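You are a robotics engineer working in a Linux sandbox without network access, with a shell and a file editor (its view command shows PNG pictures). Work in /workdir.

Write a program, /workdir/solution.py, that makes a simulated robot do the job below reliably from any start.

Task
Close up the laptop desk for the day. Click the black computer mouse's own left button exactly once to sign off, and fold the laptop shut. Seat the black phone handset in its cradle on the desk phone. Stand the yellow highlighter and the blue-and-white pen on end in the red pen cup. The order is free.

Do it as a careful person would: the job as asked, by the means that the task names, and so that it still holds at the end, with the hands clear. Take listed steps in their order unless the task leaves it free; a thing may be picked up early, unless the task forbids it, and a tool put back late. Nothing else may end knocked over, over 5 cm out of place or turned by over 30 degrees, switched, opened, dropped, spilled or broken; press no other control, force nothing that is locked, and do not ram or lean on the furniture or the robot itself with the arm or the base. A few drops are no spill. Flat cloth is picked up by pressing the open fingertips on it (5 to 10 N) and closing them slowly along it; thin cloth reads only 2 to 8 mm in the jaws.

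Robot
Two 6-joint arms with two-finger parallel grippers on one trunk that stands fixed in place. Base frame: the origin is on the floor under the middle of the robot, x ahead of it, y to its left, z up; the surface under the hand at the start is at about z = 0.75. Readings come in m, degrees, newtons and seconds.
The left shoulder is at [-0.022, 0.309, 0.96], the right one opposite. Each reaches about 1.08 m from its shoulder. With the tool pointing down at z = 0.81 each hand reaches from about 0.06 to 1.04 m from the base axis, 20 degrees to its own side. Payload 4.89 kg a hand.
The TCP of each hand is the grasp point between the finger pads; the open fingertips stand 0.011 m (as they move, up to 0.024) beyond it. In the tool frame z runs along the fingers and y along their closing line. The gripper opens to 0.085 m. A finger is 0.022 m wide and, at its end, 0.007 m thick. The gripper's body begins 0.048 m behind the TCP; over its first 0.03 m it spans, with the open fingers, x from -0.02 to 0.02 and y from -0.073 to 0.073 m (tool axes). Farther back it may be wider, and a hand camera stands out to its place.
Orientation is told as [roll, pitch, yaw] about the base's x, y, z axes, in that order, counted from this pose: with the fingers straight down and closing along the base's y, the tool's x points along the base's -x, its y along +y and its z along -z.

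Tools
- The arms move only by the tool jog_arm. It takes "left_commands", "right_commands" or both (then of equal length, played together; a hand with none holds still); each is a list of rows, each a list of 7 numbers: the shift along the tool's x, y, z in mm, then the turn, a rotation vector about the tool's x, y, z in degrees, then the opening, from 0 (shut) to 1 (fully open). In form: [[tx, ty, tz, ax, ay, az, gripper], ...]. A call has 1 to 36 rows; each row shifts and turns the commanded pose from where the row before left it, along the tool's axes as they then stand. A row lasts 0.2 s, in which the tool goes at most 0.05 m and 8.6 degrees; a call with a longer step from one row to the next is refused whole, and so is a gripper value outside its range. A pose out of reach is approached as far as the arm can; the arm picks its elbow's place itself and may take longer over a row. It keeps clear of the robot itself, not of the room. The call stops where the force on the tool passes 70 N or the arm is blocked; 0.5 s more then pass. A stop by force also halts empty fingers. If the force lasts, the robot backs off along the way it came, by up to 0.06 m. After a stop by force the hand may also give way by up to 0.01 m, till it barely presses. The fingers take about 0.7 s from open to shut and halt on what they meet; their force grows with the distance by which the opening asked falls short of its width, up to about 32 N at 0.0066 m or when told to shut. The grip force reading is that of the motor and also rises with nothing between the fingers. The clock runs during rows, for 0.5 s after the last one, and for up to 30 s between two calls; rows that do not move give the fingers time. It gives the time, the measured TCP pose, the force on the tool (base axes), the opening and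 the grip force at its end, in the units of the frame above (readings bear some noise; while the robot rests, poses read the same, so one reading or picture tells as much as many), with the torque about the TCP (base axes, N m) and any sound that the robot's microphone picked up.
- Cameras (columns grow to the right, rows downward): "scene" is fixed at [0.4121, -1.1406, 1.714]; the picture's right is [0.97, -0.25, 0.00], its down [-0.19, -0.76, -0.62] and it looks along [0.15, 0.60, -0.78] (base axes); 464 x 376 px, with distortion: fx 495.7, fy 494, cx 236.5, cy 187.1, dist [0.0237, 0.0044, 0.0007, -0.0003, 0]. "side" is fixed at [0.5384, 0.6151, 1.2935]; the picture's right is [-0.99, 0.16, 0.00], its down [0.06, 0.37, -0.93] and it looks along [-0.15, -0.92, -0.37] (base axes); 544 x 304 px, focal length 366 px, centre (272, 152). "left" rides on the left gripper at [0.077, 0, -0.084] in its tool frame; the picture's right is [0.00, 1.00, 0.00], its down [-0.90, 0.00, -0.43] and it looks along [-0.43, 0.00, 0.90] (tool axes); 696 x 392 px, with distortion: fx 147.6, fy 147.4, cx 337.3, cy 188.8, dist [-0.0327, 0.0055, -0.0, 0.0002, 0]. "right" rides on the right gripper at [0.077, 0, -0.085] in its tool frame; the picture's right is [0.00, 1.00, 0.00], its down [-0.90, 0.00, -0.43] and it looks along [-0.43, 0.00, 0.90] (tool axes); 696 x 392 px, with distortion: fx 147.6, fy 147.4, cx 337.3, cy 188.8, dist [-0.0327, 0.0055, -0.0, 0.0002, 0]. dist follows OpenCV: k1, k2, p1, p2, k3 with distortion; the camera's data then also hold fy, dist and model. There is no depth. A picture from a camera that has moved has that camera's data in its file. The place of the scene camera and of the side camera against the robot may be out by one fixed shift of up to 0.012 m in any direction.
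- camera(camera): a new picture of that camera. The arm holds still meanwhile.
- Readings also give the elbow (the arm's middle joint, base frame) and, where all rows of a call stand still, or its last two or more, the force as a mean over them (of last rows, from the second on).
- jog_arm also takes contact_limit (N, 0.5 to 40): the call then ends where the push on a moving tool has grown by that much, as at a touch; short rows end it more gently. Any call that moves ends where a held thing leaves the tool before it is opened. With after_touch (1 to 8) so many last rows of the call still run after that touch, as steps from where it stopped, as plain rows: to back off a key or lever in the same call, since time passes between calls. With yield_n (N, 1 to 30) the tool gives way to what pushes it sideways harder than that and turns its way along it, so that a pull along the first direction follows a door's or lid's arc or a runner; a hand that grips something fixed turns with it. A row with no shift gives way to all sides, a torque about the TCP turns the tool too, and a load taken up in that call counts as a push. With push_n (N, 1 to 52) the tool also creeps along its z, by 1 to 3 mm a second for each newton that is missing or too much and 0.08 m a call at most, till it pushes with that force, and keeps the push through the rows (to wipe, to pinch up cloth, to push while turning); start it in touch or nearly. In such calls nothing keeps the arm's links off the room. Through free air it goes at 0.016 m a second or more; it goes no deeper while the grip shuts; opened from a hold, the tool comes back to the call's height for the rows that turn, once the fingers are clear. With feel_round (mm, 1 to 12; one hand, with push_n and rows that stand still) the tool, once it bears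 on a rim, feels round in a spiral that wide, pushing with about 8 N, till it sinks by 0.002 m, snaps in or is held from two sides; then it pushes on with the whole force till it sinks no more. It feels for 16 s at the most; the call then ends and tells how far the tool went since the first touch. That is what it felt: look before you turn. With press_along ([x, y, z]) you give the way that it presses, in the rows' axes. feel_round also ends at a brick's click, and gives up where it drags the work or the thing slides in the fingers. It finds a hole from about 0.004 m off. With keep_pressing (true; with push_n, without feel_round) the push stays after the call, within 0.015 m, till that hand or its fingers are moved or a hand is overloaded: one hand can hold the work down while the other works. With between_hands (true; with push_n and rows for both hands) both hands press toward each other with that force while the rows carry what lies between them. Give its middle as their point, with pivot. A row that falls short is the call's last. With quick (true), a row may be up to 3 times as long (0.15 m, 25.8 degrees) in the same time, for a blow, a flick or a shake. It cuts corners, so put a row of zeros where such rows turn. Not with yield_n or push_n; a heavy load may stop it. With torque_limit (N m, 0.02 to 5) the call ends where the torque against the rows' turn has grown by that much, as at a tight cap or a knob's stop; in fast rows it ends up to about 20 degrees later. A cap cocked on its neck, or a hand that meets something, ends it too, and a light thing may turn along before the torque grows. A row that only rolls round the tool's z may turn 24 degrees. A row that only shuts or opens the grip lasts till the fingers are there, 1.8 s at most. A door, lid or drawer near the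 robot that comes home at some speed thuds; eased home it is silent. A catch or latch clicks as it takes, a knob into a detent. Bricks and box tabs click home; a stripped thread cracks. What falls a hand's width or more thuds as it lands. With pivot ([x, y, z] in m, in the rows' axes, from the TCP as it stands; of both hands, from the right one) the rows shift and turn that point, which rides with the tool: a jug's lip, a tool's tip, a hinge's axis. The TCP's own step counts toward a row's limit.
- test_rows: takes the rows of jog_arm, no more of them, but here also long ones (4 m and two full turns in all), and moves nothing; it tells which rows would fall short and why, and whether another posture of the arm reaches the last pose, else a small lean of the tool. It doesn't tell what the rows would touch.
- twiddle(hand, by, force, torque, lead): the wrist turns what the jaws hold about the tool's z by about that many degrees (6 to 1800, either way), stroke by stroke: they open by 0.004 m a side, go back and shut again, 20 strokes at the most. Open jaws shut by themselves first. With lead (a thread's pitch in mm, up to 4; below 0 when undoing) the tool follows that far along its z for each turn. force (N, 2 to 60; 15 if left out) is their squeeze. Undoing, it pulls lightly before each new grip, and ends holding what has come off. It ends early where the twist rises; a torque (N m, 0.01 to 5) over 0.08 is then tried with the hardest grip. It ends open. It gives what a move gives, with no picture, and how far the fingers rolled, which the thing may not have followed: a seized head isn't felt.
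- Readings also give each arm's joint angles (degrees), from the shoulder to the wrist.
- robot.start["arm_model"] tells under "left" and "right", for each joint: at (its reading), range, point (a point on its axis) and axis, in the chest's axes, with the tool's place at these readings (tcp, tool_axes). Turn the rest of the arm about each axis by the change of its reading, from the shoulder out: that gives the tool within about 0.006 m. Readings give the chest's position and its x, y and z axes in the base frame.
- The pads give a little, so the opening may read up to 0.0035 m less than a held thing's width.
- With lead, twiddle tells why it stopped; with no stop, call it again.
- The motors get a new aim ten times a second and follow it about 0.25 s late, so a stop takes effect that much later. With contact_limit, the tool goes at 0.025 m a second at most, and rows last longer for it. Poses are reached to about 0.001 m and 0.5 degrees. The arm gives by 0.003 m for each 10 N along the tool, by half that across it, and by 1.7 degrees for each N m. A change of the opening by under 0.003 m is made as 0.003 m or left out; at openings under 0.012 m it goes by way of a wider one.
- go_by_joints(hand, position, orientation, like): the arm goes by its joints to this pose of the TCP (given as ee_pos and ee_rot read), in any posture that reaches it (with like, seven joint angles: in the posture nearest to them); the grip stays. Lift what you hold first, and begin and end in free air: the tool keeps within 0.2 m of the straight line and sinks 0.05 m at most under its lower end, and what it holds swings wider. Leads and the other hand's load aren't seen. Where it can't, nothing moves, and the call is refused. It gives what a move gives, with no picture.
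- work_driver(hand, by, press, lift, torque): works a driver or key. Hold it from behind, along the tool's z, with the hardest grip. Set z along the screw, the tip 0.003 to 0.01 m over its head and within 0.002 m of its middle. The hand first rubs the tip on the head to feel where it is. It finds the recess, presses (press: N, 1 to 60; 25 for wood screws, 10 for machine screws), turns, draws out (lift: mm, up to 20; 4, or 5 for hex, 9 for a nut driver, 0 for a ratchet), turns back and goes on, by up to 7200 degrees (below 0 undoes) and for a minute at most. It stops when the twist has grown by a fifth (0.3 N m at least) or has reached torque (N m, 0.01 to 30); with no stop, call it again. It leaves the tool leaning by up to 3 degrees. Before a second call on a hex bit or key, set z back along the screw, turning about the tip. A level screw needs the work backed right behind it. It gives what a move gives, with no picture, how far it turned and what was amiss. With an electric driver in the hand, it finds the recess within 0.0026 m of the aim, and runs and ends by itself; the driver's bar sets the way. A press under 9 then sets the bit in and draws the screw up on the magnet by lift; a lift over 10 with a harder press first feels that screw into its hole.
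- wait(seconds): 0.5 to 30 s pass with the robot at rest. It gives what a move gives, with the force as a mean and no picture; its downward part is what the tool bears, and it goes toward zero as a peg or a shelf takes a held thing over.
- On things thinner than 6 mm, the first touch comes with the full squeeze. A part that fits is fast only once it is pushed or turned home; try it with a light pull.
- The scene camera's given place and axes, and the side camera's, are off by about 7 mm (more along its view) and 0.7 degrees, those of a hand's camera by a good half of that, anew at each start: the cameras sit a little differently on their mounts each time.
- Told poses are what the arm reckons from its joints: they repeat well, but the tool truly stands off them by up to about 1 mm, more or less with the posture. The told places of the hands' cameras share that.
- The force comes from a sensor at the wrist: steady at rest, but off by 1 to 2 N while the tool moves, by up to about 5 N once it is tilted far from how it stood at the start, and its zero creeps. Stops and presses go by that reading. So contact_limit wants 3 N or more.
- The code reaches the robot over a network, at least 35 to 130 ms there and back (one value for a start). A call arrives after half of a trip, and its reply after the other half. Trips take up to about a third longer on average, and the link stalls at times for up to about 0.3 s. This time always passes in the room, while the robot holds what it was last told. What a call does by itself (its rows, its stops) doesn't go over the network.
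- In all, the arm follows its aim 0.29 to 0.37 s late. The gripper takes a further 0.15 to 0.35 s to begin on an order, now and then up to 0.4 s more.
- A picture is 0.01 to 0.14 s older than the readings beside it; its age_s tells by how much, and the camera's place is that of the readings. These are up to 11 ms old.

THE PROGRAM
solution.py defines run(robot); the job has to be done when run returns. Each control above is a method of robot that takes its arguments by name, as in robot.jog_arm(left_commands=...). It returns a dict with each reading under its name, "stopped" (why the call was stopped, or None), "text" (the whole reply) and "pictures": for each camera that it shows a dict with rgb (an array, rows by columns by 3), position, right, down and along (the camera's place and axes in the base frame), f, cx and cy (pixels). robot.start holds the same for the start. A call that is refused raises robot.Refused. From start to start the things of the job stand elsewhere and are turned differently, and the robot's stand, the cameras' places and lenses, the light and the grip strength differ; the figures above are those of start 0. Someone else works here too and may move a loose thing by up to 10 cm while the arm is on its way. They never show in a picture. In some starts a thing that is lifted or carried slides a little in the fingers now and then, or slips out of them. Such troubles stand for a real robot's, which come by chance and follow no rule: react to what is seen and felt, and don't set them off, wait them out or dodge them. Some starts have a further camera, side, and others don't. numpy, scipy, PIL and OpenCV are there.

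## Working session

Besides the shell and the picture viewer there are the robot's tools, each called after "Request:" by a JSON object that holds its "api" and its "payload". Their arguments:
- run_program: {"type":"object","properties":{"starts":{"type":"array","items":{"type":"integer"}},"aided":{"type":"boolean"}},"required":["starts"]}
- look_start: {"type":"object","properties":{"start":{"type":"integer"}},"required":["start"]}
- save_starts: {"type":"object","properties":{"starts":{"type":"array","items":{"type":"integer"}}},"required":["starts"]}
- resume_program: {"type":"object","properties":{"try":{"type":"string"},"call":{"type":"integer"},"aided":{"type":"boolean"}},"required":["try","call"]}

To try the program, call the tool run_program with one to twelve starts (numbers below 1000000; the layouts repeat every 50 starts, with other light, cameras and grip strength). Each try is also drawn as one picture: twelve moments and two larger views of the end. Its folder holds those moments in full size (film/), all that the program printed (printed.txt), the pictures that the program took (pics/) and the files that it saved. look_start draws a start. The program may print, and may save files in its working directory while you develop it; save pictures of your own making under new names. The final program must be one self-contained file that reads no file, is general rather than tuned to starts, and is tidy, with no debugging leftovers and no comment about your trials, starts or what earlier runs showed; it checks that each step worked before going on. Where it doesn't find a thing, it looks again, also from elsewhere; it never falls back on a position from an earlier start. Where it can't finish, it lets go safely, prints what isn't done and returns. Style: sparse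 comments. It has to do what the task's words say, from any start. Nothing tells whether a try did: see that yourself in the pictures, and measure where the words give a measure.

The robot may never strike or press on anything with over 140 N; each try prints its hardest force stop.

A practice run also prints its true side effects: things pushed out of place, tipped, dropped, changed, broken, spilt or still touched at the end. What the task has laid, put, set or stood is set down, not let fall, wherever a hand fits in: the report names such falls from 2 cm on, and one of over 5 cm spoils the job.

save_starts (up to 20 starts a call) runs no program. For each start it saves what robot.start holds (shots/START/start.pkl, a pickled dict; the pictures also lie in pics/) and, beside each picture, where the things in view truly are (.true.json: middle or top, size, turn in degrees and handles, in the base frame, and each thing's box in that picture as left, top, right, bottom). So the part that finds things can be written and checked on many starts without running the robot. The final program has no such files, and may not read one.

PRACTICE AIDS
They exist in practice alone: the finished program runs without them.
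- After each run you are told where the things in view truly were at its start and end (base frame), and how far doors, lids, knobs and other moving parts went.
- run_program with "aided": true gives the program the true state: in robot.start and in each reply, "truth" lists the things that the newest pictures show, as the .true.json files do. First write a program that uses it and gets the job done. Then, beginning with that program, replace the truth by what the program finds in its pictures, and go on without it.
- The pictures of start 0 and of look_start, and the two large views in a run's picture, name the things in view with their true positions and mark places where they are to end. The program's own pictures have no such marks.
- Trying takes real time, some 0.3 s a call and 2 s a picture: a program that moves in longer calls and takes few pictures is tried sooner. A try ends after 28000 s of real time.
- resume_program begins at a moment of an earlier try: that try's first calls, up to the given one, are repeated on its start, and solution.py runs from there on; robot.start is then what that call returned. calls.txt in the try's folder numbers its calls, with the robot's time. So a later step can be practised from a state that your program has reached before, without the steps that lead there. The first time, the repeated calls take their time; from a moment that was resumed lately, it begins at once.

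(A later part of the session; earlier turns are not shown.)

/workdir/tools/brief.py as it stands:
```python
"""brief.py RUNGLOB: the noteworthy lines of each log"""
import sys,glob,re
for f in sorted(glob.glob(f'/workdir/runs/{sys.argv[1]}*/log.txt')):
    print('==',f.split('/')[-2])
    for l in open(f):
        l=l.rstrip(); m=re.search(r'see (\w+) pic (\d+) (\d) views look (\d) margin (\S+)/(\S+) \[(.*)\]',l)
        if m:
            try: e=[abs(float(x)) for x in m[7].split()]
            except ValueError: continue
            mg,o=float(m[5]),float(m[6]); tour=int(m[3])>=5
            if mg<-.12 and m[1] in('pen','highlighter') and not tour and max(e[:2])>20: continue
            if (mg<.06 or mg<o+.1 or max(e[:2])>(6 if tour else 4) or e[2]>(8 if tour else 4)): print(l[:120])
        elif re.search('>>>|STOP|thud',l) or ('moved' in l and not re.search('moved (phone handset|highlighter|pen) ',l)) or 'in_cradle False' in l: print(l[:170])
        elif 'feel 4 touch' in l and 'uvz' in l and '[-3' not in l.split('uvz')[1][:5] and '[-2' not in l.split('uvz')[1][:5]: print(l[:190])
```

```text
truly, at the end (base frame, m): computer mouse left key middle [0.407, -0.528, 0.784], slid to -0.0 (shut 0.0, open 0.002); phone handset middle [0.837, -0.805, 0.837], turned 39.0 degrees; phone cradle top [0.839, -0.804, 0.762], turned -140.0 degrees; laptop lid middle [0.785, -0.51, 0.775], turned to -0.0 degrees (shut 0.0, open 125.0); highlighter middle [0.265, -0.217, 0.799], turned -90.0 degrees; pen cup middle [0.265, -0.2, 0.803], turned 173.0 degrees; pen middle [0.244, -0.18, 0.824], turned -136.0 degrees; highlighter cap middle [0.265, -0.208, 0.77], turned -90.0 degrees; mouse mat middle [0.385, -0.51, 0.751], turned -80.0 degrees; keyboard right alt key middle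 [0.533, -0.148, 0.767], slid to -0.0 (shut 0.0, open 0.003); keyboard right ctrl key middle [0.543, -0.18, 0.767], slid to -0.0 (shut 0.0, open 0.003); keyboard left key middle [0.554, -0.217, 0.767], slid to -0.0 (shut 0.0, open 0.003); keyboard down key middle [0.56, -0.235, 0.767], slid to -0.0 (shut 0.0, open 0.003); keyboard space key middle [0.51, -0.071, 0.767], slid to -0.0 (shut 0.0, open 0.003); keyboard right key middle [0.565, -0.253, 0.767], slid to -0.0 (shut 0.0, open 0.003); computer mouse middle [0.39, -0.55, 0.771], turned -60.0 degrees
truly, parts that move: computer mouse left key slides from 0 (shut) to 2 (open) mm: -0 at the start, -0 to -0 on the way, -0 at the end; laptop lid turns from 0 (shut) to 125 (open) degrees: 75 at the start, -0 to 75 on the way, -0 at the end; keyboard space key slides from 0 (shut) to 3 (open) mm: -0 at the start, -0 to -0 on the way, -0 at the end; keyboard alt key slides from 0 (shut) to 3 (open) mm: -0 at the start, -0 to -0 on the way, -0 at the end; keyboard c key slides from 0 (shut) to 3 (open) mm: -0 at the start, -0 to -0 on the way, -0 at the end; keyboard v key slides from 0 (shut) to 3 (open) mm: -0 at the start, -0 to -0 on the way, -0 at the end; keyboard x key slides from 0 (shut) to 3 (open) mm: -0 at the start, -0 to -0 on the way, -0 at the end; keyboard b key slides from 0 (shut) to 3 (open) mm: -0 at the start, -0 to -0 on the way, -0 at the end
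All done.

start 4531: the program ran to its end; ended at 327 s after 194 calls; force stops 0; side effects: none; picture: runs/025_start4531/film.png
truly, at the start (base frame, m): computer mouse left key middle [0.407, -0.578, 0.784], slid to -0.0 (shut 0.0, open 0.002); phone handset middle [0.636, -0.541, 0.825], turned -161.0 degrees; phone cradle top [0.839, -0.854, 0.762], turned -140.0 degrees; laptop lid middle [0.866, -0.56, 0.879], turned to 75.0 degrees (shut 0.0, open 125.0); highlighter middle [0.363, -0.369, 0.758], turned 178.0 degrees; pen cup middle [0.273, -0.241, 0.803], turned 171.0 degrees; pen middle [0.36, -0.06, 0.755], turned 180.0 degrees; laser copier scan key middle [0.388, -0.959, 0.988], slid to -0.0 (shut 0.0, open 0.003); laser copier copy key middle [0.353, -0.987, 0.988], slid to -0.0 (shut 0.0, open 0.003); laser copier power key middle [0.556, -0.825, 0.988], slid to -0.0 (shut 0.0, open 0.003); copier toner door middle [0.457, -0.918, 0.848], turned to 0.0 degrees (shut 0.0, open 90.0); wad of bills middle [0.572, -1.029, 1.052], turned -149.0 degrees; keyboard alt key middle [0.486, -0.044, 0.767], slid to -0.0 (shut 0.0, open 0.003); desk stapler arm middle [0.368, -0.84, 0.791], turned to -0.0 degrees (shut 0.0, open 8.0); keyboard ctrl key middle [0.476, -0.012, 0.767], slid to -0.0 (shut 0.0, open 0.003); keyboard z key middle [0.505, -0.037, 0.768], slid to -0.0 (shut 0.0, open 0.003)
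truly, at the end (base frame, m): computer mouse left key middle [0.407, -0.578, 0.784], slid to -0.0 (shut 0.0, open 0.002); phone handset middle [0.837, -0.855, 0.837], turned -141.0 degrees; phone cradle top [0.839, -0.854, 0.762], turned -140.0 degrees; laptop lid middle [0.785, -0.56, 0.775], turned to -0.0 degrees (shut 0.0, open 125.0); highlighter middle [0.263, -0.254, 0.799], turned -122.0 degrees; pen cup middle [0.273, -0.241, 0.803], turned 171.0 degrees; pen middle [0.258, -0.214, 0.824], turned -149.0 degrees; highlighter cap middle [0.267, -0.246, 0.77], turned -122.0 degrees; keyboard right alt key middle [0.533, -0.198, 0.767], slid to -0.0 (shut 0.0, open 0.003); keyboard right ctrl key middle [0.543, -0.23, 0.767], slid to -0.0 (shut 0.0, open 0.003); keyboard space key middle [0.51, -0.121, 0.767], slid to -0.0 (shut 0.0, open 0.003); keyboard left key middle [0.554, -0.267, 0.767], slid to -0.0 (shut 0.0, open 0.003); keyboard down key middle [0.56, -0.285, 0.767], slid to -0.0 (shut 0.0, open 0.003); mouse mat middle [0.385, -0.56, 0.751], turned -80.0 degrees; keyboard comma key middle [0.544, -0.164, 0.768], slid to -0.0 (shut 0.0, open 0.003); keyboard point key middle [0.55, -0.182, 0.768], slid to -0.0 (shut 0.0, open 0.003)
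truly, parts that move: computer mouse left key slides from 0 (shut) to 2 (open) mm: -0 at the start, -0 to -0 on the way, -0 at the end; laptop lid turns from 0 (shut) to 125 (open) degrees: 75 at the start, -0 to 75 on the way, -0 at the end; laser copier scan key slides from 0 (shut) to 3 (open) mm: -0 at the start, -0 to -0 on the way, -0 at the end; laser copier copy key slides from 0 (shut) to 3 (open) mm: -0 at the start, -0 to -0 on the way, -0 at the end; laser copier power key slides from 0 (shut) to 3 (open) mm: -0 at the start, -0 to -0 on the way, -0 at the end; copier toner door turns from 0 (shut) to 90 (open) degrees: 0 at the start, 0 to 0 on the way, 0 at the end; keyboard alt key slides from 0 (shut) to 3 (open) mm: -0 at the start, -0 to -0 on the way, -0 at the end; desk stapler arm turns from 0 (shut) to 8 (open) degrees: -0 at the start, -0 to -0 on the way, -0 at the end
Setback: the mouse has moved
All done.

start 4586: the program ran to its end; ended at 326 s after 200 calls; force stops 0; side effects: none; picture: runs/025_start4586/film.png
truly, at the start (base frame, m): computer mouse left key middle [0.507, -0.578, 0.784], slid to -0.0 (shut 0.0, open 0.002); phone handset middle [0.649, -0.728, 0.825], turned 57.0 degrees; phone cradle top [0.939, -0.854, 0.762], turned -140.0 degrees; laptop lid middle [0.966, -0.56, 0.879], turned to 75.0 degrees (shut 0.0, open 125.0); highlighter middle [0.463, -0.369, 0.758], turned 178.0 degrees; pen cup middle [0.418, -0.294, 0.803], turned -174.0 degrees; pen middle [0.46, -0.06, 0.755], turned 180.0 degrees; computer mouse right key middle [0.518, -0.597, 0.784], slid to -0.0 (shut 0.0, open 0.002); computer mouse middle [0.49, -0.6, 0.771], turned -60.0 degrees; mouse mat middle [0.485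, -0.56, 0.751], turned -80.0 degrees; highlighter cap middle [0.433, -0.368, 0.758], turned 178.0 degrees
truly, at the end (base frame, m): computer mouse left key middle [0.507, -0.578, 0.784], slid to -0.0 (shut 0.0, open 0.002); phone handset middle [0.937, -0.856, 0.837], turned 40.0 degrees; phone cradle top [0.939, -0.854, 0.762], turned -140.0 degrees; laptop lid middle [0.885, -0.56, 0.775], turned to -0.0 degrees (shut 0.0, open 125.0); highlighter middle [0.423, -0.277, 0.799], turned 75.0 degrees; pen cup middle [0.418, -0.294, 0.803], turned -174.0 degrees; pen middle [0.429, -0.322, 0.824], turned 0.0 degrees; highlighter cap middle [0.421, -0.285, 0.77], turned 75.0 degrees; mouse mat middle [0.485, -0.56, 0.751], turned -80.0 degrees; keyboard right ctrl key middle [0.643, -0.23, 0.767], slid to -0.0 (shut 0.0, open 0.003); keyboard left key middle [0.654, -0.267, 0.767], slid to -0.0 (shut 0.0, open 0.003); keyboard right alt key middle [0.633, -0.198, 0.767], slid to -0.0 (shut 0.0, open 0.003); keyboard down key middle [0.66, -0.285, 0.767], slid to -0.0 (shut 0.0, open 0.003); keyboard right key middle [0.665, -0.303, 0.767], slid to -0.0 (shut 0.0, open 0.003); computer mouse middle [0.49, -0.6, 0.771], turned -60.0 degrees; computer mouse right key middle [0.518, -0.597, 0.784], slid to -0.0 (shut 0.0, open 0.002)
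truly, parts that move: computer mouse left key slides from 0 (shut) to 2 (open) mm: -0 at the start, -0 to -0 on the way, -0 at the end; laptop lid turns from 0 (shut) to 125 (open) degrees: 75 at the start, -0 to 75 on the way, -0 at the end; computer mouse right key slides from 0 (shut) to 2 (open) mm: -0 at the start, -0 to -0 on the way, -0 at the end; laser copier power key slides from 0 (shut) to 3 (open) mm: -0 at the start, -0 to -0 on the way, -0 at the end; desk stapler arm turns from 0 (shut) to 8 (open) degrees: -0 at the start, -0 to -0 on the way, -0 at the end; keyboard pad plus key slides from 0 (shut) to 3 (open) mm: -0 at the start, -0 to -0 on the way, -0 at the end; laser copier scan key slides from 0 (shut) to 3 (open) mm: -0 at the start, -0 to -0 on the way, -0 at the end; keyboard pad point key slides from 0 (shut) to 3 (open) mm: -0 at the start, -0 to -0 on the way, -0 at the end
All done.
```

```bash
cd /workdir; python3 tools/brief.py 025 | cut -c1-190; grep -h HEARD runs/025_*/log.txt | sed 's/^ *[0-9]* *//' | sort | uniq -c
```

```text
== 025_start4001
  149 >>> Setback: the laptop has moved
  250  see highlighter pic 36 1 views look 0 margin -0.26/-0.28 [-9.1 -4.4 53.8]
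  293  pen_in_hand pic 45 was [27.1 -0.5 50.9] now [27.1 -0.5 50.9] true [26.4 -0.1 50.6] tip moved 0
  321  see highlighter pic 49 1 views look 1 margin -0.26/-0.31 [-8.4 -7.5 44.6]
  325  see highlighter pic 51 1 views look 0 margin -0.20/-0.27 [-9.4 -4.4 51.6]
  325 >>> All done.
== 025_start4054
  147 >>> Setback: the laptop has moved
  244  see highlighter pic 36 1 views look 0 margin -0.26/-0.31 [-12.2   3.6  -5.2]
  284  pen_in_hand pic 45 was [25.8 -0.  51.5] now [26.6 -0.  52.1] true [26.8  0.5 51.4] tip moved 1
  317 >>> All done.
== 025_start4107
   78   STOP stopped in row 3 (right hand): the held thing left the tool; the commanded pose  [0.4991, -0.73, 0.94]
   78 >>> Setback: it slipped out of the fingers
  114   STOP stopped in row 4 (right hand): the held thing left the tool; the commanded pose  [0.5025, -0.7384, 0.9394]
  114 >>> Setback: it slipped out of the fingers
  163  see cup pic 31 1 views look 0 margin -0.50/-0.50 [1.2 0.3 0.2]
  190 >>> Setback: the handset had to be put on a free spot first
  225   STOP stopped in row 4 (right hand): the held thing left the tool; the commanded pose  [0.6242, -0.5227, 0.9401]
  225 >>> Setback: it slipped out of the fingers
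  417  see highlighter pic 64 1 views look 0 margin -0.19/-0.29 [-10.4  -1.8   8. ]
  420  see highlighter pic 66 1 views look 0 margin -0.14/-0.25 [-11.1  -1.2   8. ]
  448   STOP stopped in row 3 (right hand): the held thing left the tool; the commanded pose  [0.4108, -0.0164, 0.8376]
  448 >>> Setback: it slipped out of the fingers
  496  pen_in_hand pic 80 was [33.3  0.  36.6] now [33.   0.  37.3] true [33.3  0.8 37.5] tip moved 2
  527  see highlighter pic 84 1 views look 0 margin -0.16/-0.24 [-11.1  -2.    8.1]
  531  see highlighter pic 86 1 views look 0 margin -0.17/-0.24 [-10.9  -1.3   8.2]
  531 >>> All done.
== 025_start4160
   93    feel 4 touch [0.8447, -0.8394, 0.9258] [-0.3, -0.9, 1.2] 0.0464 in hand [17.8  0.3 51.1] tilt 6 | uvz [-4.2  7.4 35. ] yaw 2.0 q 53.8
  253  see highlighter pic 33 1 views look 0 margin -0.14/-0.23 [-11.7   2.4  -3.1]
  257  see highlighter pic 35 1 views look 0 margin -0.18/-0.22 [-11.6   2.5  -3.1]
  298  pen_in_hand pic 42 was [26.8 -0.4 50.8] now [26.8 -0.4 50.8] true [25.8 -0.6 50.7] tip moved 0
  322  see highlighter pic 46 1 views look 0 margin -0.15/-0.28 [-11.6   2.7  -7.1]
  326  see highlighter pic 48 1 views look 0 margin -0.15/-0.26 [-10.6   2.9  -6.9]
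  326 >>> All done.
== 025_start4213
  232  see highlighter pic 33 1 views look 0 margin -0.19/-0.35 [-9.8  1.6 -6.9]
  263 >>> Setback: the fingers missed the pen
  316  pen_in_hand pic 50 was [33.4 -0.1 36.3] now [33.4 -0.1 36.3] true [33.3 -0.  36.7] tip moved 0
  343  see highlighter pic 52 1 views look 1 margin -0.29/-0.30 [-9.3  5.7 -9.7]
  351 >>> All done.
== 025_start4266
   28  see handset pic 7 7 views look 0 margin 0.01/-9.00 [-2.6  3.1  7.8]
   95    feel 4 touch [0.8526, -0.7824, 0.9275] [-1.0, -0.1, 0.5] 0.0461 in hand [18.9 -0.4 53.6] tilt 11 | uvz [-1.2 14.1 35. ] yaw 0.0 q 60.4
   99    feel 4 touch [0.8553, -0.7858, 0.9279] [-1.4, -0.2, 0.8] 0.0461 in hand [19.4 -0.6 53.8] tilt 11 | uvz [ 2.4 13.7 35. ] yaw 0.0 q 59.0
  275   STOP stopped in row 3 (right hand): the held thing left the tool; the commanded pose  [0.3599, 0.0428, 0.8366]
  275 >>> Setback: it slipped out of the fingers
  322  pen_in_hand pic 49 was [26.4  0.4 51.8] now [26.4  0.4 51.8] true [25.7  0.4 51.1] tip moved 0
  355 >>> All done.
== 025_start4319
  292  pen_in_hand pic 42 was [28.  -0.1 50.5] now [28.5 -0.1 49.9] true [26.6 -0.2 50.1] tip moved 2
  326 >>> All done.
== 025_start4372
  247  see highlighter pic 33 1 views look 1 margin -0.15/-0.23 [-10.1  -7.3  24.5]
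  290  pen_in_hand pic 42 was [26.6  0.6 51.5] now [27.1  0.6 50.8] true [25.1 -0.7 49.3] tip moved 2
  314  see highlighter pic 44 1 views look 0 margin -0.25/-0.26 [-10.6   4.6  -3.2]
  318  see highlighter pic 46 1 views look 0 margin -0.23/-0.25 [-11.3   4.3  -1.9]
  322  see highlighter pic 48 1 views look 0 margin -0.24/-0.25 [-10.   -5.   11.7]
  322 >>> All done.
== 025_start4425
  245  see highlighter pic 33 1 views look 0 margin -0.20/-0.24 [-11.9  -5.9  11.5]
  249  see highlighter pic 35 1 views look 0 margin -0.14/-0.23 [-12.1  -3.6   1.9]
  289  pen_in_hand pic 42 was [26.6  0.2 50.7] now [27.3  0.2 51.4] true [27.1  0.1 50.3] tip moved 1
  320  see highlighter pic 46 1 views look 0 margin -0.25/-0.26 [-12.5   3.4  -4.1]
  324 >>> All done.
== 025_start4478
  262  pen_in_hand pic 42 was [27.6  0.4 50.9] now [28.1  0.4 50.3] true [27.6  0.1 51.1] tip moved 2
  295 >>> All done.
== 025_start4531
  127 >>> Setback: the mouse has moved
  255  see highlighter pic 37 1 views look 0 margin -0.17/-0.20 [-11.1   5.9  -9.2]
  293  pen_in_hand pic 46 was [31.2  0.5 44.7] now [31.2  0.5 44.7] true [31.4 -0.5 44.7] tip moved 0
  326  see highlighter pic 52 1 views look 0 margin -0.15/-0.20 [-10.8   6.8 -12.6]
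  326 >>> All done.
== 025_start4586
   28  see mouse pic 7 7 views look 0 margin 0.17/-9.00 [  0.2 -14.1  19.8]
   28  see handset pic 7 7 views look 0 margin 0.43/-9.00 [-0.1 -1.3  8.5]
   99    feel 4 touch [0.9493, -0.8432, 0.925] [-0.4, 0.6, -0.4] 0.046 in hand [19.8 -0.5 49.7] tilt 6 | uvz [ 2.1  8.7 35. ] yaw 0.0 q 13.0
  103    feel 4 touch [0.9431, -0.8372, 0.9256] [0.5, 0.0, 0.6] 0.046 in hand [19.8 -0.4 50.3] tilt 6 | uvz [-6.4  8.  35. ] yaw 0.0 q 20.3
  256  see highlighter pic 33 1 views look 0 margin -0.09/-0.27 [-12.4  -7.2  92.2]
  297  pen_in_hand pic 42 was [26.4  0.1 50.9] now [26.4  0.1 50.9] true [26.  -0.1 51.7] tip moved 0
  326  see highlighter pic 48 1 views look 1 margin -0.26/-0.26 [-15.3  -7.2  90.5]
  326 >>> All done.
     12 HEARD click
```

```bash
cd /workdir && grep -v carry runs/025_start4213/log.txt | tail -42 | cut -c1-200
```

```text
  232  see highlighter pic 33 1 views look 0 margin -0.19/-0.35 [-9.8  1.6 -6.9]
  232  in_cup highlighter True pic 33 164
  235  see cup pic 34 1 views look 0 margin 0.47/-0.71 [ 0.7  0.5 -0.3]
  236  see highlighter pic 35 1 views look 1 margin -0.33/-0.36 [-24.  -36.9 -83.1]
  236  in_cup pen False pic 35 90
  242  see pen pic 36 1 views look 0 margin 0.32/-0.12 [ 0.4 -0.1 -0.1]
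  244  see cup pic 37 1 views look 0 margin 0.47/-0.47 [ 0.   1.1 -0.3]
  250  see cup pic 38 1 views look 0 margin 0.47/-0.73 [-0.2  1.9  0.2]
  253  see cup pic 39 1 views look 0 margin 0.47/-0.10 [-0.3  2.4 -0.5]
  258   moved pen [0.36, -0.01, 0.755] -> [0.408, -0.072, 0.755] 180.0 -180.0 90 tcp [0.36, 0.043, 0.7829]
  258    feel 5 free [0.36, 0.043, 0.7829] [0.8, -0.5, -1.7] 0.0333 
  261    feel 3 touch [0.3599, 0.0432, 0.7757] [1.0, -0.3, -1.0] 0.0333 
  263 >>> Setback: the fingers missed the pen
  274  see cup pic 41 1 views look 0 margin 0.47/-0.72 [ 0.7  0.3 -0.3]
  275  see highlighter pic 42 1 views look 1 margin -0.28/-0.35 [226.2 -44.4 134.5]
  275  in_cup pen False pic 42 90
  281  see pen pic 43 1 views look 0 margin 0.32/-0.14 [0.3 0.3 0.4]
  284  see pen pic 44 1 views look 0 margin 0.32/-0.13 [0.5 0.2 0.3]
  285  see cup pic 45 1 views look 0 margin 0.44/-0.50 [ 0.5  1.8 -0.4]
  292  see cup pic 46 1 views look 0 margin 0.48/-0.73 [-0.1  1.2 -0.3]
  295  see cup pic 47 1 views look 0 margin 0.45/-0.19 [-0.3  2.2  0.4]
  300    feel 5 free [0.4076, -0.0268, 0.7844] [0.2, 0.1, -0.8] 0.034 
  304    feel 3 touch [0.4076, -0.0278, 0.7761] [0.5, -0.2, -0.9] 0.034 
  307  picked pen width 0.0104 axis tilt 70 [-0.1  0.  -0.3]
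  313  see cup pic 49 1 views look 0 margin 0.40/-0.50 [-0.   0.1 -0.3]
  316  pen_in_hand pic 50 was [33.4 -0.1 36.3] now [33.4 -0.1 36.3] true [33.3 -0.  36.7] tip moved 0
  324    feel 3 free [0.3364, -0.1518, 0.8885] [-1.1, -0.2, 0.3] 0.0104 in hand [33.9 -0.4 36.7] tilt 6
  328    feel 3 free [0.337, -0.1516, 0.8714] [-1.2, 0.2, 0.3] 0.0104 in hand [33.8  0.2 36.7] tilt 6
  330   moved pen [0.332, -0.134, 0.825] -> [0.331, -0.131, 0.824] -165.0 -166.0 8 tcp [0.337, -0.1516, 0.8714]
  342  see cup pic 51 1 views look 0 margin 0.42/-0.73 [ 0.8  0.4 -0.3]
  343  see highlighter pic 52 1 views look 1 margin -0.29/-0.30 [-9.3  5.7 -9.7]
  343  see pen pic 52 1 views look 0 margin -0.40/-0.49 [ 74.2 -17.4 162.2]
  343  in_cup pen True pic 52 8
  346  see cup pic 53 1 views look 0 margin 0.42/-0.77 [0.8 0.5 0.1]
  347  see highlighter pic 54 1 views look 0 margin -0.28/-0.29 [ 67.1 -56.4 -41. ]
  347  see pen pic 54 1 views look 0 margin -0.36/-0.51 [ 79.7  -0.5 178.9]
  347  in_cup highlighter True pic 54 164
  350  see cup pic 55 1 views look 0 margin 0.42/-0.73 [ 0.9  0.2 -0.2]
  351  see highlighter pic 56 1 views look 0 margin -0.28/-0.32 [ 66.9 -57.  -40.9]
  351  see pen pic 56 1 views look 0 margin -0.34/-0.51 [  79.     2.1 -178. ]
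  351  in_cup pen True pic 56 8
  351 >>> All done.
```

```bash
cd /workdir && grep -h in_cradle runs/025_*/log.txt | cut -c1-150; sed -n '/ 78  *STOP/,/in_cradle True/p' runs/025_start4107/log.txt | grep -v carry | cut -c1-200 | head -70
```

```text
  104  in_cradle True pic 14 {'centre': [0.888, -0.856, 0.837], 'tilt': 0}
  102  in_cradle True pic 14 {'centre': [0.838, -0.806, 0.837], 'tilt': 0}
  287  in_cradle True pic 45 {'centre': [0.888, -0.856, 0.837], 'tilt': 0}
  110  in_cradle True pic 14 {'centre': [0.838, -0.856, 0.837], 'tilt': 0}
  103  in_cradle True pic 14 {'centre': [0.838, -0.806, 0.837], 'tilt': 0}
  116  in_cradle True pic 14 {'centre': [0.838, -0.805, 0.837], 'tilt': 0}
  111  in_cradle True pic 14 {'centre': [0.835, -0.853, 0.837], 'tilt': 0}
  111  in_cradle True pic 14 {'centre': [0.886, -0.854, 0.837], 'tilt': 0}
  109  in_cradle True pic 14 {'centre': [0.887, -0.855, 0.837], 'tilt': 0}
   98  in_cradle True pic 14 {'centre': [0.837, -0.805, 0.837], 'tilt': 0}
  102  in_cradle True pic 14 {'centre': [0.837, -0.855, 0.837], 'tilt': 0}
  123  in_cradle True pic 14 {'centre': [0.937, -0.856, 0.837], 'tilt': 0}
   78   STOP stopped in row 3 (right hand): the held thing left the tool; the commanded pose  [0.4991, -0.73, 0.94]
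   78 >>> Setback: it slipped out of the fingers
   86  see phone pic 14 1 views look 0 margin 0.35/-0.26 [0.7 0.2 0.4]
  102  see handset pic 18 4 views look 0 margin 0.21/-9.00 [ 0.4 -0.8  0.6]
  110    feel 5 free [0.5022, -0.7385, 0.8791] [-0.4, -0.8, -0.5] 0.0703 
  114   STOP stopped in row 4 (right hand): the held thing left the tool; the commanded pose  [0.5025, -0.7384, 0.9394]
  114 >>> Setback: it slipped out of the fingers
  115   moved phone handset [0.608, -0.702, 0.771] -> [0.613, -0.707, 0.763] 133.0 138.0 90 tcp [0.5026, -0.7385, 0.9393]
  122  see phone pic 20 1 views look 0 margin 0.36/-0.19 [1.1 0.2 0.4]
  137  see handset pic 24 4 views look 1 margin 0.20/-0.18 [-0.7 -0.   0. ]
  155  see handset pic 28 4 views look 1 margin 0.16/-0.13 [-0.8  0.6 -0.1]
  160  see cup pic 30 1 views look 0 margin 0.12/-0.50 [ 2.2 -1.2  0.1]
  163  see cup pic 31 1 views look 0 margin -0.50/-0.50 [1.2 0.3 0.2]
  168    feel 5 free [0.6299, -0.6895, 0.7816] [2.2, -2.3, -3.0] 0.0703 
  171    feel 3 free [0.6295, -0.6896, 0.7695] [1.6, -2.3, -3.1] 0.0703 
  175  picked handset width 0.046 axis tilt 55 [-0.3 -0.3 -0.1]
  181    feel 4 free [0.6141, -0.5396, 0.8679] [-5.3, 0.0, 3.6] 0.046 in hand [13.4  0.  25.9] tilt 2
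  186    feel 3 touch [0.6138, -0.5389, 0.8515] [-4.7, 0.5, 5.2] 0.046 in hand [12.9 -0.1 26. ] tilt 2
  190 >>> Setback: the handset had to be put on a free spot first
  196  see phone pic 33 1 views look 0 margin 0.35/-0.12 [0.4 0.2 0.4]
  211  see handset pic 37 4 views look 0 margin 0.29/-0.25 [-0.7 -0.  -1. ]
  221    feel 5 free [0.625, -0.523, 0.8802] [0.6, -1.4, -2.1] 0.0699 
  225   STOP stopped in row 4 (right hand): the held thing left the tool; the commanded pose  [0.6242, -0.5227, 0.9401]
  225 >>> Setback: it slipped out of the fingers
  233  see phone pic 39 1 views look 0 margin 0.36/-0.24 [1.1 0.2 0.4]
  247  see handset pic 43 4 views look 0 margin 0.32/-9.00 [-0.2  0.3  0.1]
  258    feel 5 free [0.6242, -0.5257, 0.8793] [1.0, -0.4, -1.7] 0.0699 
  261  picked handset width 0.046 axis tilt 20 [-0.1 -0.2  0. ]
  270    feel 4 touch [0.8793, -0.8201, 0.926] [0.7, -1.2, -1.7] 0.046 in hand [15.7  0.  52.1] tilt 6 | uvz [-28.4   8.2  35. ] yaw 1.0 q 43.7
  277    feel 4 free [0.8989, -0.8442, 0.8981] [-0.3, -1.8, -2.7] 0.046 in hand [16.2 -0.5 52. ] tilt 6 | uvz [2.2 7.3 7. ] yaw 1.0 q 34.5
  279    feel 4 free [0.8985, -0.8437, 0.8938] [0.8, -1.9, -2.5] 0.046 in hand [15.4 -0.5 52. ] tilt 6 | uvz [2.2 7.3 3. ] yaw 1.0 q 34.9
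  281   moved phone handset [0.896, -0.85, 0.84] -> [0.892, -0.853, 0.838] -139.0 -139.0 3 tcp [0.8985, -0.8437, 0.8936]
  283   moved phone handset [0.892, -0.853, 0.838] -> [0.888, -0.856, 0.837] -139.0 -140.0 0 tcp [0.8856, -0.8291, 0.9479]
  287  in_cradle True pic 45 {'centre': [0.888, -0.856, 0.837], 'tilt': 0}
```

View /workdir/runs/025_start4107/film.png

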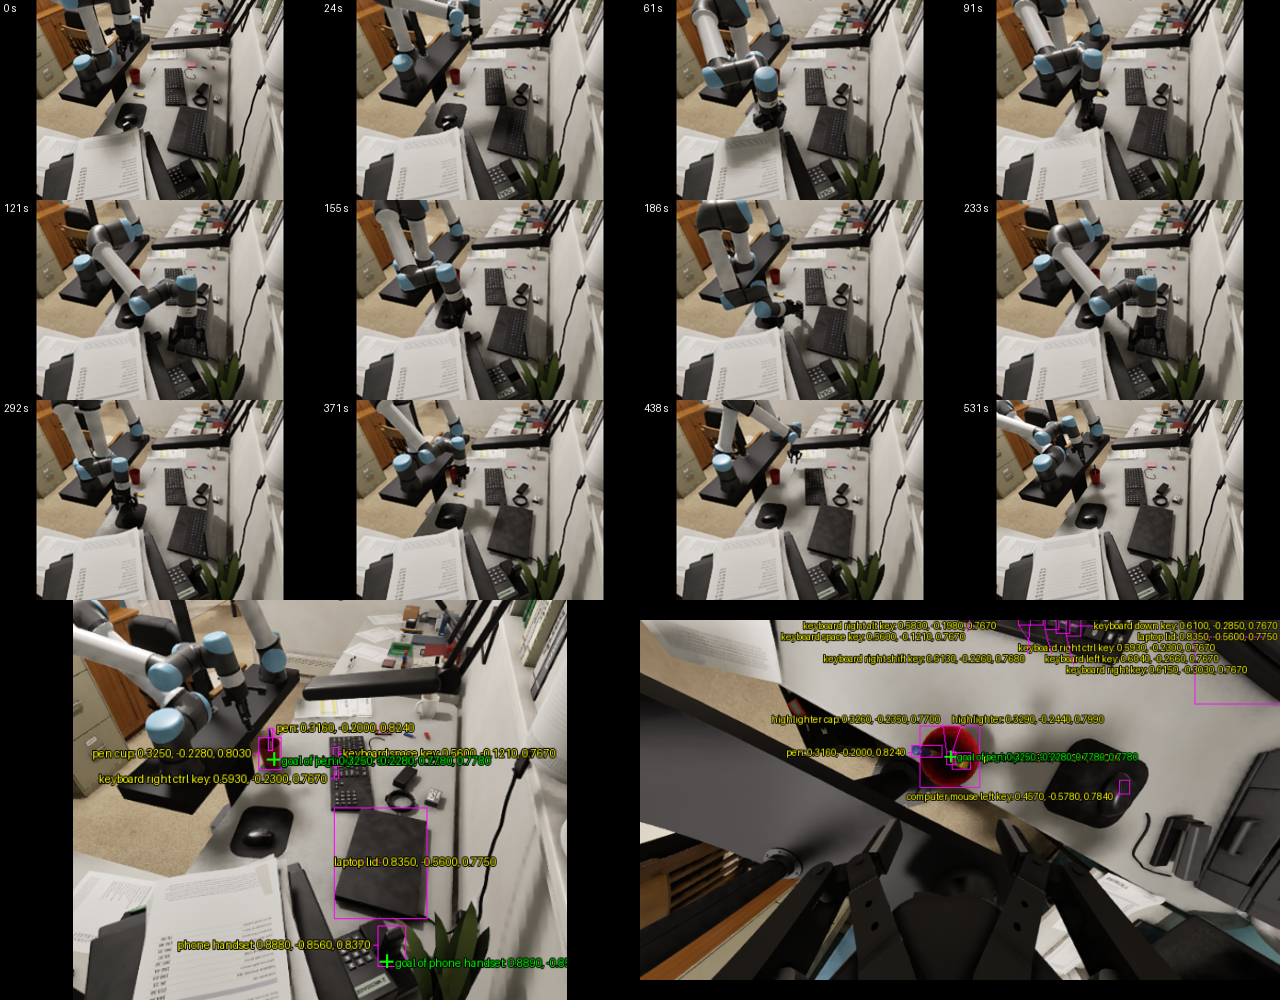

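```bash
cd /workdir && for d in runs/01[3-9]_* runs/02*; do n=$(grep -c "slipped out" $d/printed.txt 2>/dev/null); [ "${n:-0}" -gt 0 ] && echo -n "$(basename $d):$n  "; done; echo; tail -c 300 solution.py
```

```text
015_start0:1  015_start36:1  016_start0:1  016_start172:1  016_start226:1  016_start281:1  017_start172:1  017_start563:1  017_start614:1  020_start1207:1  020_start1260:1  020_start1415:1  023_start2279:3  024_start3036:3  025_start4107:4  025_start4266:1  
og(' pen_in_hand pic', STATE['n'], 'was', np.linalg.inv(tool)[:3, 3] * 1000, 'now', np.linalg.inv(r)[:3, 3] * 1000, 'true', apply(np.linalg.inv(s.arm.pose), TRUTH['pen']['centre']) * 1000, 'tip moved %.0f' % (1000 * norm(apply(np.linalg.inv(r), -.07 * UP) - apply(np.linalg.inv(tool), -.07 * UP)))))
```

Request:
{"api": "run_program", "payload": {"starts": [36,172,226,281,563,614,1207,1260,1415,1518,2279,3036], "aided": true}}

```text
start 36: the program ran to its end; ended at 322 s after 182 calls; force stops 0; side effects: none; picture: runs/026_start36/film.png
truly, at the start (base frame, m): computer mouse left key middle [0.507, -0.577, 0.784], slid to -0.0 (shut 0.0, open 0.002); phone handset middle [0.649, -0.728, 0.825], turned 57.0 degrees; phone cradle top [0.939, -0.853, 0.762], turned -140.0 degrees; laptop lid middle [0.966, -0.56, 0.879], turned to 75.0 degrees (shut 0.0, open 125.0); highlighter middle [0.464, -0.369, 0.758], turned 178.0 degrees; pen cup middle [0.418, -0.294, 0.803], turned -174.0 degrees; pen middle [0.46, -0.06, 0.755], turned -180.0 degrees; computer mouse right key middle [0.518, -0.597, 0.784], slid to -0.0 (shut 0.0, open 0.002); keyboard ctrl key middle [0.576, -0.012, 0.767], slid to -0.0 (shut 0.0, open 0.003); keyboard alt key middle [0.586, -0.043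, 0.767], slid to -0.0 (shut 0.0, open 0.003); keyboard shift key middle [0.597, -0.007, 0.768], slid to -0.0 (shut 0.0, open 0.003); keyboard z key middle [0.605, -0.037, 0.768], slid to -0.0 (shut 0.0, open 0.003); computer mouse middle [0.49, -0.6, 0.771], turned -60.0 degrees; keyboard caps key middle [0.615, 0.002, 0.769], slid to -0.0 (shut 0.0, open 0.003); keyboard x key middle [0.611, -0.055, 0.768], slid to -0.0 (shut 0.0, open 0.003); keyboard a key middle [0.623, -0.023, 0.769], slid to -0.0 (shut 0.0, open 0.003)
truly, at the end (base frame, m): computer mouse left key middle [0.507, -0.577, 0.784], slid to -0.0 (shut 0.0, open 0.002); phone handset middle [0.938, -0.856, 0.837], turned 40.0 degrees; phone cradle top [0.939, -0.853, 0.762], turned -140.0 degrees; laptop lid middle [0.885, -0.56, 0.775], turned to -0.0 degrees (shut 0.0, open 125.0); highlighter middle [0.419, -0.278, 0.799], turned 75.0 degrees; pen cup middle [0.417, -0.294, 0.803], turned -174.0 degrees; pen middle [0.434, -0.317, 0.824], turned 48.0 degrees; highlighter cap middle [0.417, -0.286, 0.77], turned 75.0 degrees; mouse mat middle [0.485, -0.56, 0.751], turned -80.0 degrees; keyboard right ctrl key middle [0.643, -0.23, 0.767], slid to -0.0 (shut 0.0, open 0.003); keyboard left key middle [0.654, -0.266, 0.767], slid to -0.0 (shut 0.0, open 0.003); keyboard right alt key middle [0.633, -0.198, 0.767], slid to -0.0 (shut 0.0, open 0.003); keyboard down key middle [0.66, -0.285, 0.767], slid to -0.0 (shut 0.0, open 0.003); keyboard right key middle [0.665, -0.303, 0.767], slid to -0.0 (shut 0.0, open 0.003); computer mouse middle [0.49, -0.6, 0.771], turned -60.0 degrees; computer mouse right key middle [0.518, -0.597, 0.784], slid to -0.0 (shut 0.0, open 0.002)
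truly, parts that move: computer mouse left key slides from 0 (shut) to 2 (open) mm: -0 at the start, -0 to -0 on the way, -0 at the end; laptop lid turns from 0 (shut) to 125 (open) degrees: 75 at the start, -0 to 75 on the way, -0 at the end; computer mouse right key slides from 0 (shut) to 2 (open) mm: -0 at the start, -0 to -0 on the way, -0 at the end; keyboard ctrl key slides from 0 (shut) to 3 (open) mm: -0 at the start, -0 to -0 on the way, -0 at the end; keyboard alt key slides from 0 (shut) to 3 (open) mm: -0 at the start, -0 to -0 on the way, -0 at the end; keyboard shift key slides from 0 (shut) to 3 (open) mm: -0 at the start, -0 to -0 on the way, -0 at the end; keyboard z key slides from 0 (shut) to 3 (open) mm: -0 at the start, -0 to -0 on the way, -0 at the end; keyboard caps key slides from 0 (shut) to 3 (open) mm: -0 at the start, -0 to -0 on the way, -0 at the end
All done.

start 172: the program ran to its end; ended at 340 s after 208 calls; force stops 0; side effects: none; picture: runs/026_start172/film.png
truly, at the start (base frame, m): computer mouse left key middle [0.457, -0.577, 0.784], slid to -0.0 (shut 0.0, open 0.002); phone handset middle [0.658, -0.701, 0.825], turned 2.0 degrees; phone cradle top [0.889, -0.853, 0.762], turned -140.0 degrees; laptop lid middle [0.916, -0.56, 0.879], turned to 75.0 degrees (shut 0.0, open 125.0); highlighter middle [0.414, -0.369, 0.758], turned 178.0 degrees; pen cup middle [0.329, -0.081, 0.803], turned -129.0 degrees; pen middle [0.41, -0.06, 0.755], turned -180.0 degrees; task lamp head middle [0.763, -0.675, 1.356], turned to -0.0 degrees (shut -30.0, open 40.0); laser copier power key middle [0.606, -0.825, 0.988], slid to -0.0 (shut 0.0, open 0.003); computer mouse right key middle [0.468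, -0.597, 0.784], slid to -0.0 (shut 0.0, open 0.002)
truly, at the end (base frame, m): computer mouse left key middle [0.457, -0.577, 0.784], slid to -0.0 (shut 0.0, open 0.002); phone handset middle [0.889, -0.857, 0.837], turned 40.0 degrees; phone cradle top [0.889, -0.853, 0.762], turned -140.0 degrees; laptop lid middle [0.835, -0.56, 0.775], turned to -0.0 degrees (shut 0.0, open 125.0); highlighter middle [0.343, -0.089, 0.799], turned -28.0 degrees; pen cup middle [0.329, -0.081, 0.803], turned -129.0 degrees; pen middle [0.321, -0.052, 0.824], turned -165.0 degrees; highlighter cap middle [0.335, -0.085, 0.77], turned -28.0 degrees; keyboard alt key middle [0.536, -0.043, 0.767], slid to -0.0 (shut 0.0, open 0.003); keyboard ctrl key middle [0.526, -0.012, 0.767], slid to -0.0 (shut 0.0, open 0.003); keyboard space key middle [0.56, -0.121, 0.767], slid to -0.0 (shut 0.0, open 0.003); keyboard x key middle [0.561, -0.055, 0.768], slid to -0.0 (shut 0.0, open 0.003); keyboard z key middle [0.555, -0.037, 0.768], slid to -0.0 (shut 0.0, open 0.003); keyboard c key middle [0.567, -0.073, 0.768], slid to -0.0 (shut 0.0, open 0.003); keyboard shift key middle [0.547, -0.007, 0.768], slid to -0.0 (shut 0.0, open 0.003); keyboard v key middle [0.572, -0.091, 0.768], slid to -0.0 (shut 0.0, open 0.003)
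truly, parts that move: computer mouse left key slides from 0 (shut) to 2 (open) mm: -0 at the start, -0 to -0 on the way, -0 at the end; laptop lid turns from 0 (shut) to 125 (open) degrees: 75 at the start, -0 to 75 on the way, -0 at the end; task lamp head turns from -30 (shut) to 40 (open) degrees: -0 at the start, -0 to -0 on the way, -0 at the end; laser copier power key slides from 0 (shut) to 3 (open) mm: -0 at the start, -0 to -0 on the way, -0 at the end; computer mouse right key slides from 0 (shut) to 2 (open) mm: -0 at the start, -0 to -0 on the way, -0 at the end; desk stapler arm turns from 0 (shut) to 8 (open) degrees: -0 at the start, -0 to -0 on the way, -0 at the end; keyboard pad plus key slides from 0 (shut) to 3 (open) mm: -0 at the start, -0 to -0 on the way, -0 at the end; keyboard pad point key slides from 0 (shut) to 3 (open) mm: -0 at the start, -0 to -0 on the way, -0 at the end
Setback: it slipped out of the fingers
All done.

start 226: the program ran to its end; ended at 314 s after 181 calls; force stops 0; side effects: none; picture: runs/026_start226/film.png
truly, at the start (base frame, m): computer mouse left key middle [0.407, -0.527, 0.784], slid to -0.0 (shut 0.0, open 0.002); phone handset middle [0.54, -0.548, 0.825], turned -34.0 degrees; phone cradle top [0.839, -0.803, 0.762], turned -140.0 degrees; laptop lid middle [0.866, -0.51, 0.879], turned to 75.0 degrees (shut 0.0, open 125.0); highlighter middle [0.364, -0.319, 0.758], turned 178.0 degrees; pen cup middle [0.31, -0.202, 0.803], turned -86.0 degrees; pen middle [0.36, -0.01, 0.755], turned -180.0 degrees; laser copier power key middle [0.556, -0.775, 0.988], slid to -0.0 (shut 0.0, open 0.003); task lamp head middle [0.713, -0.625, 1.356], turned to -0.0 degrees (shut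 -30.0, open 40.0); laser copier scan key middle [0.388, -0.909, 0.988], slid to -0.0 (shut 0.0, open 0.003); computer mouse right key middle [0.418, -0.547, 0.784], slid to -0.0 (shut 0.0, open 0.002); keyboard alt key middle [0.486, 0.007, 0.767], slid to -0.0 (shut 0.0, open 0.003); keyboard space key middle [0.51, -0.071, 0.767], slid to -0.0 (shut 0.0, open 0.003); keyboard ctrl key middle [0.476, 0.038, 0.767], slid to -0.0 (shut 0.0, open 0.003); keyboard c key middle [0.517, -0.023, 0.768], slid to -0.0 (shut 0.0, open 0.003); keyboard x key middle [0.511, -0.005, 0.768], slid to -0.0 (shut 0.0, open 0.003)
truly, at the end (base frame, m): computer mouse left key middle [0.407, -0.528, 0.784], slid to -0.0 (shut 0.0, open 0.002); phone handset middle [0.838, -0.806, 0.837], turned 40.0 degrees; phone cradle top [0.839, -0.803, 0.762], turned -140.0 degrees; laptop lid middle [0.785, -0.51, 0.775], turned to -0.0 degrees (shut 0.0, open 125.0); highlighter middle [0.319, -0.217, 0.799], turned -60.0 degrees; pen cup middle [0.31, -0.202, 0.803], turned -86.0 degrees; pen middle [0.294, -0.177, 0.824], turned -150.0 degrees; highlighter cap middle [0.314, -0.21, 0.77], turned -60.0 degrees; keyboard right alt key middle [0.533, -0.148, 0.767], slid to -0.0 (shut 0.0, open 0.003); keyboard right ctrl key middle [0.543, -0.18, 0.767], slid to -0.0 (shut 0.0, open 0.003); keyboard left key middle [0.554, -0.216, 0.767], slid to -0.0 (shut 0.0, open 0.003); keyboard space key middle [0.51, -0.071, 0.767], slid to -0.0 (shut 0.0, open 0.003); keyboard down key middle [0.56, -0.235, 0.767], slid to -0.0 (shut 0.0, open 0.003); keyboard right key middle [0.565, -0.253, 0.767], slid to -0.0 (shut 0.0, open 0.003); keyboard slash key middle [0.555, -0.15, 0.768], slid to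 -0.0 (shut 0.0, open 0.003); keyboard point key middle [0.55, -0.132, 0.768], slid to -0.0 (shut 0.0, open 0.003)
truly, parts that move: computer mouse left key slides from 0 (shut) to 2 (open) mm: -0 at the start, -0 to -0 on the way, -0 at the end; laptop lid turns from 0 (shut) to 125 (open) degrees: 75 at the start, -0 to 75 on the way, -0 at the end; laser copier power key slides from 0 (shut) to 3 (open) mm: -0 at the start, -0 to -0 on the way, -0 at the end; task lamp head turns from -30 (shut) to 40 (open) degrees: -0 at the start, -0 to -0 on the way, -0 at the end; laser copier scan key slides from 0 (shut) to 3 (open) mm: -0 at the start, -0 to -0 on the way, -0 at the end; computer mouse right key slides from 0 (shut) to 2 (open) mm: -0 at the start, -0 to -0 on the way, -0 at the end; keyboard alt key slides from 0 (shut) to 3 (open) mm: -0 at the start, -0 to -0 on the way, -0 at the end; keyboard space key slides from 0 (shut) to 3 (open) mm: -0 at the start, -0 to -0 on the way, -0 at the end
All done.

start 281: the program ran to its end; ended at 409 s after 245 calls; force stops 0; side effects: none; picture: runs/026_start281/film.png
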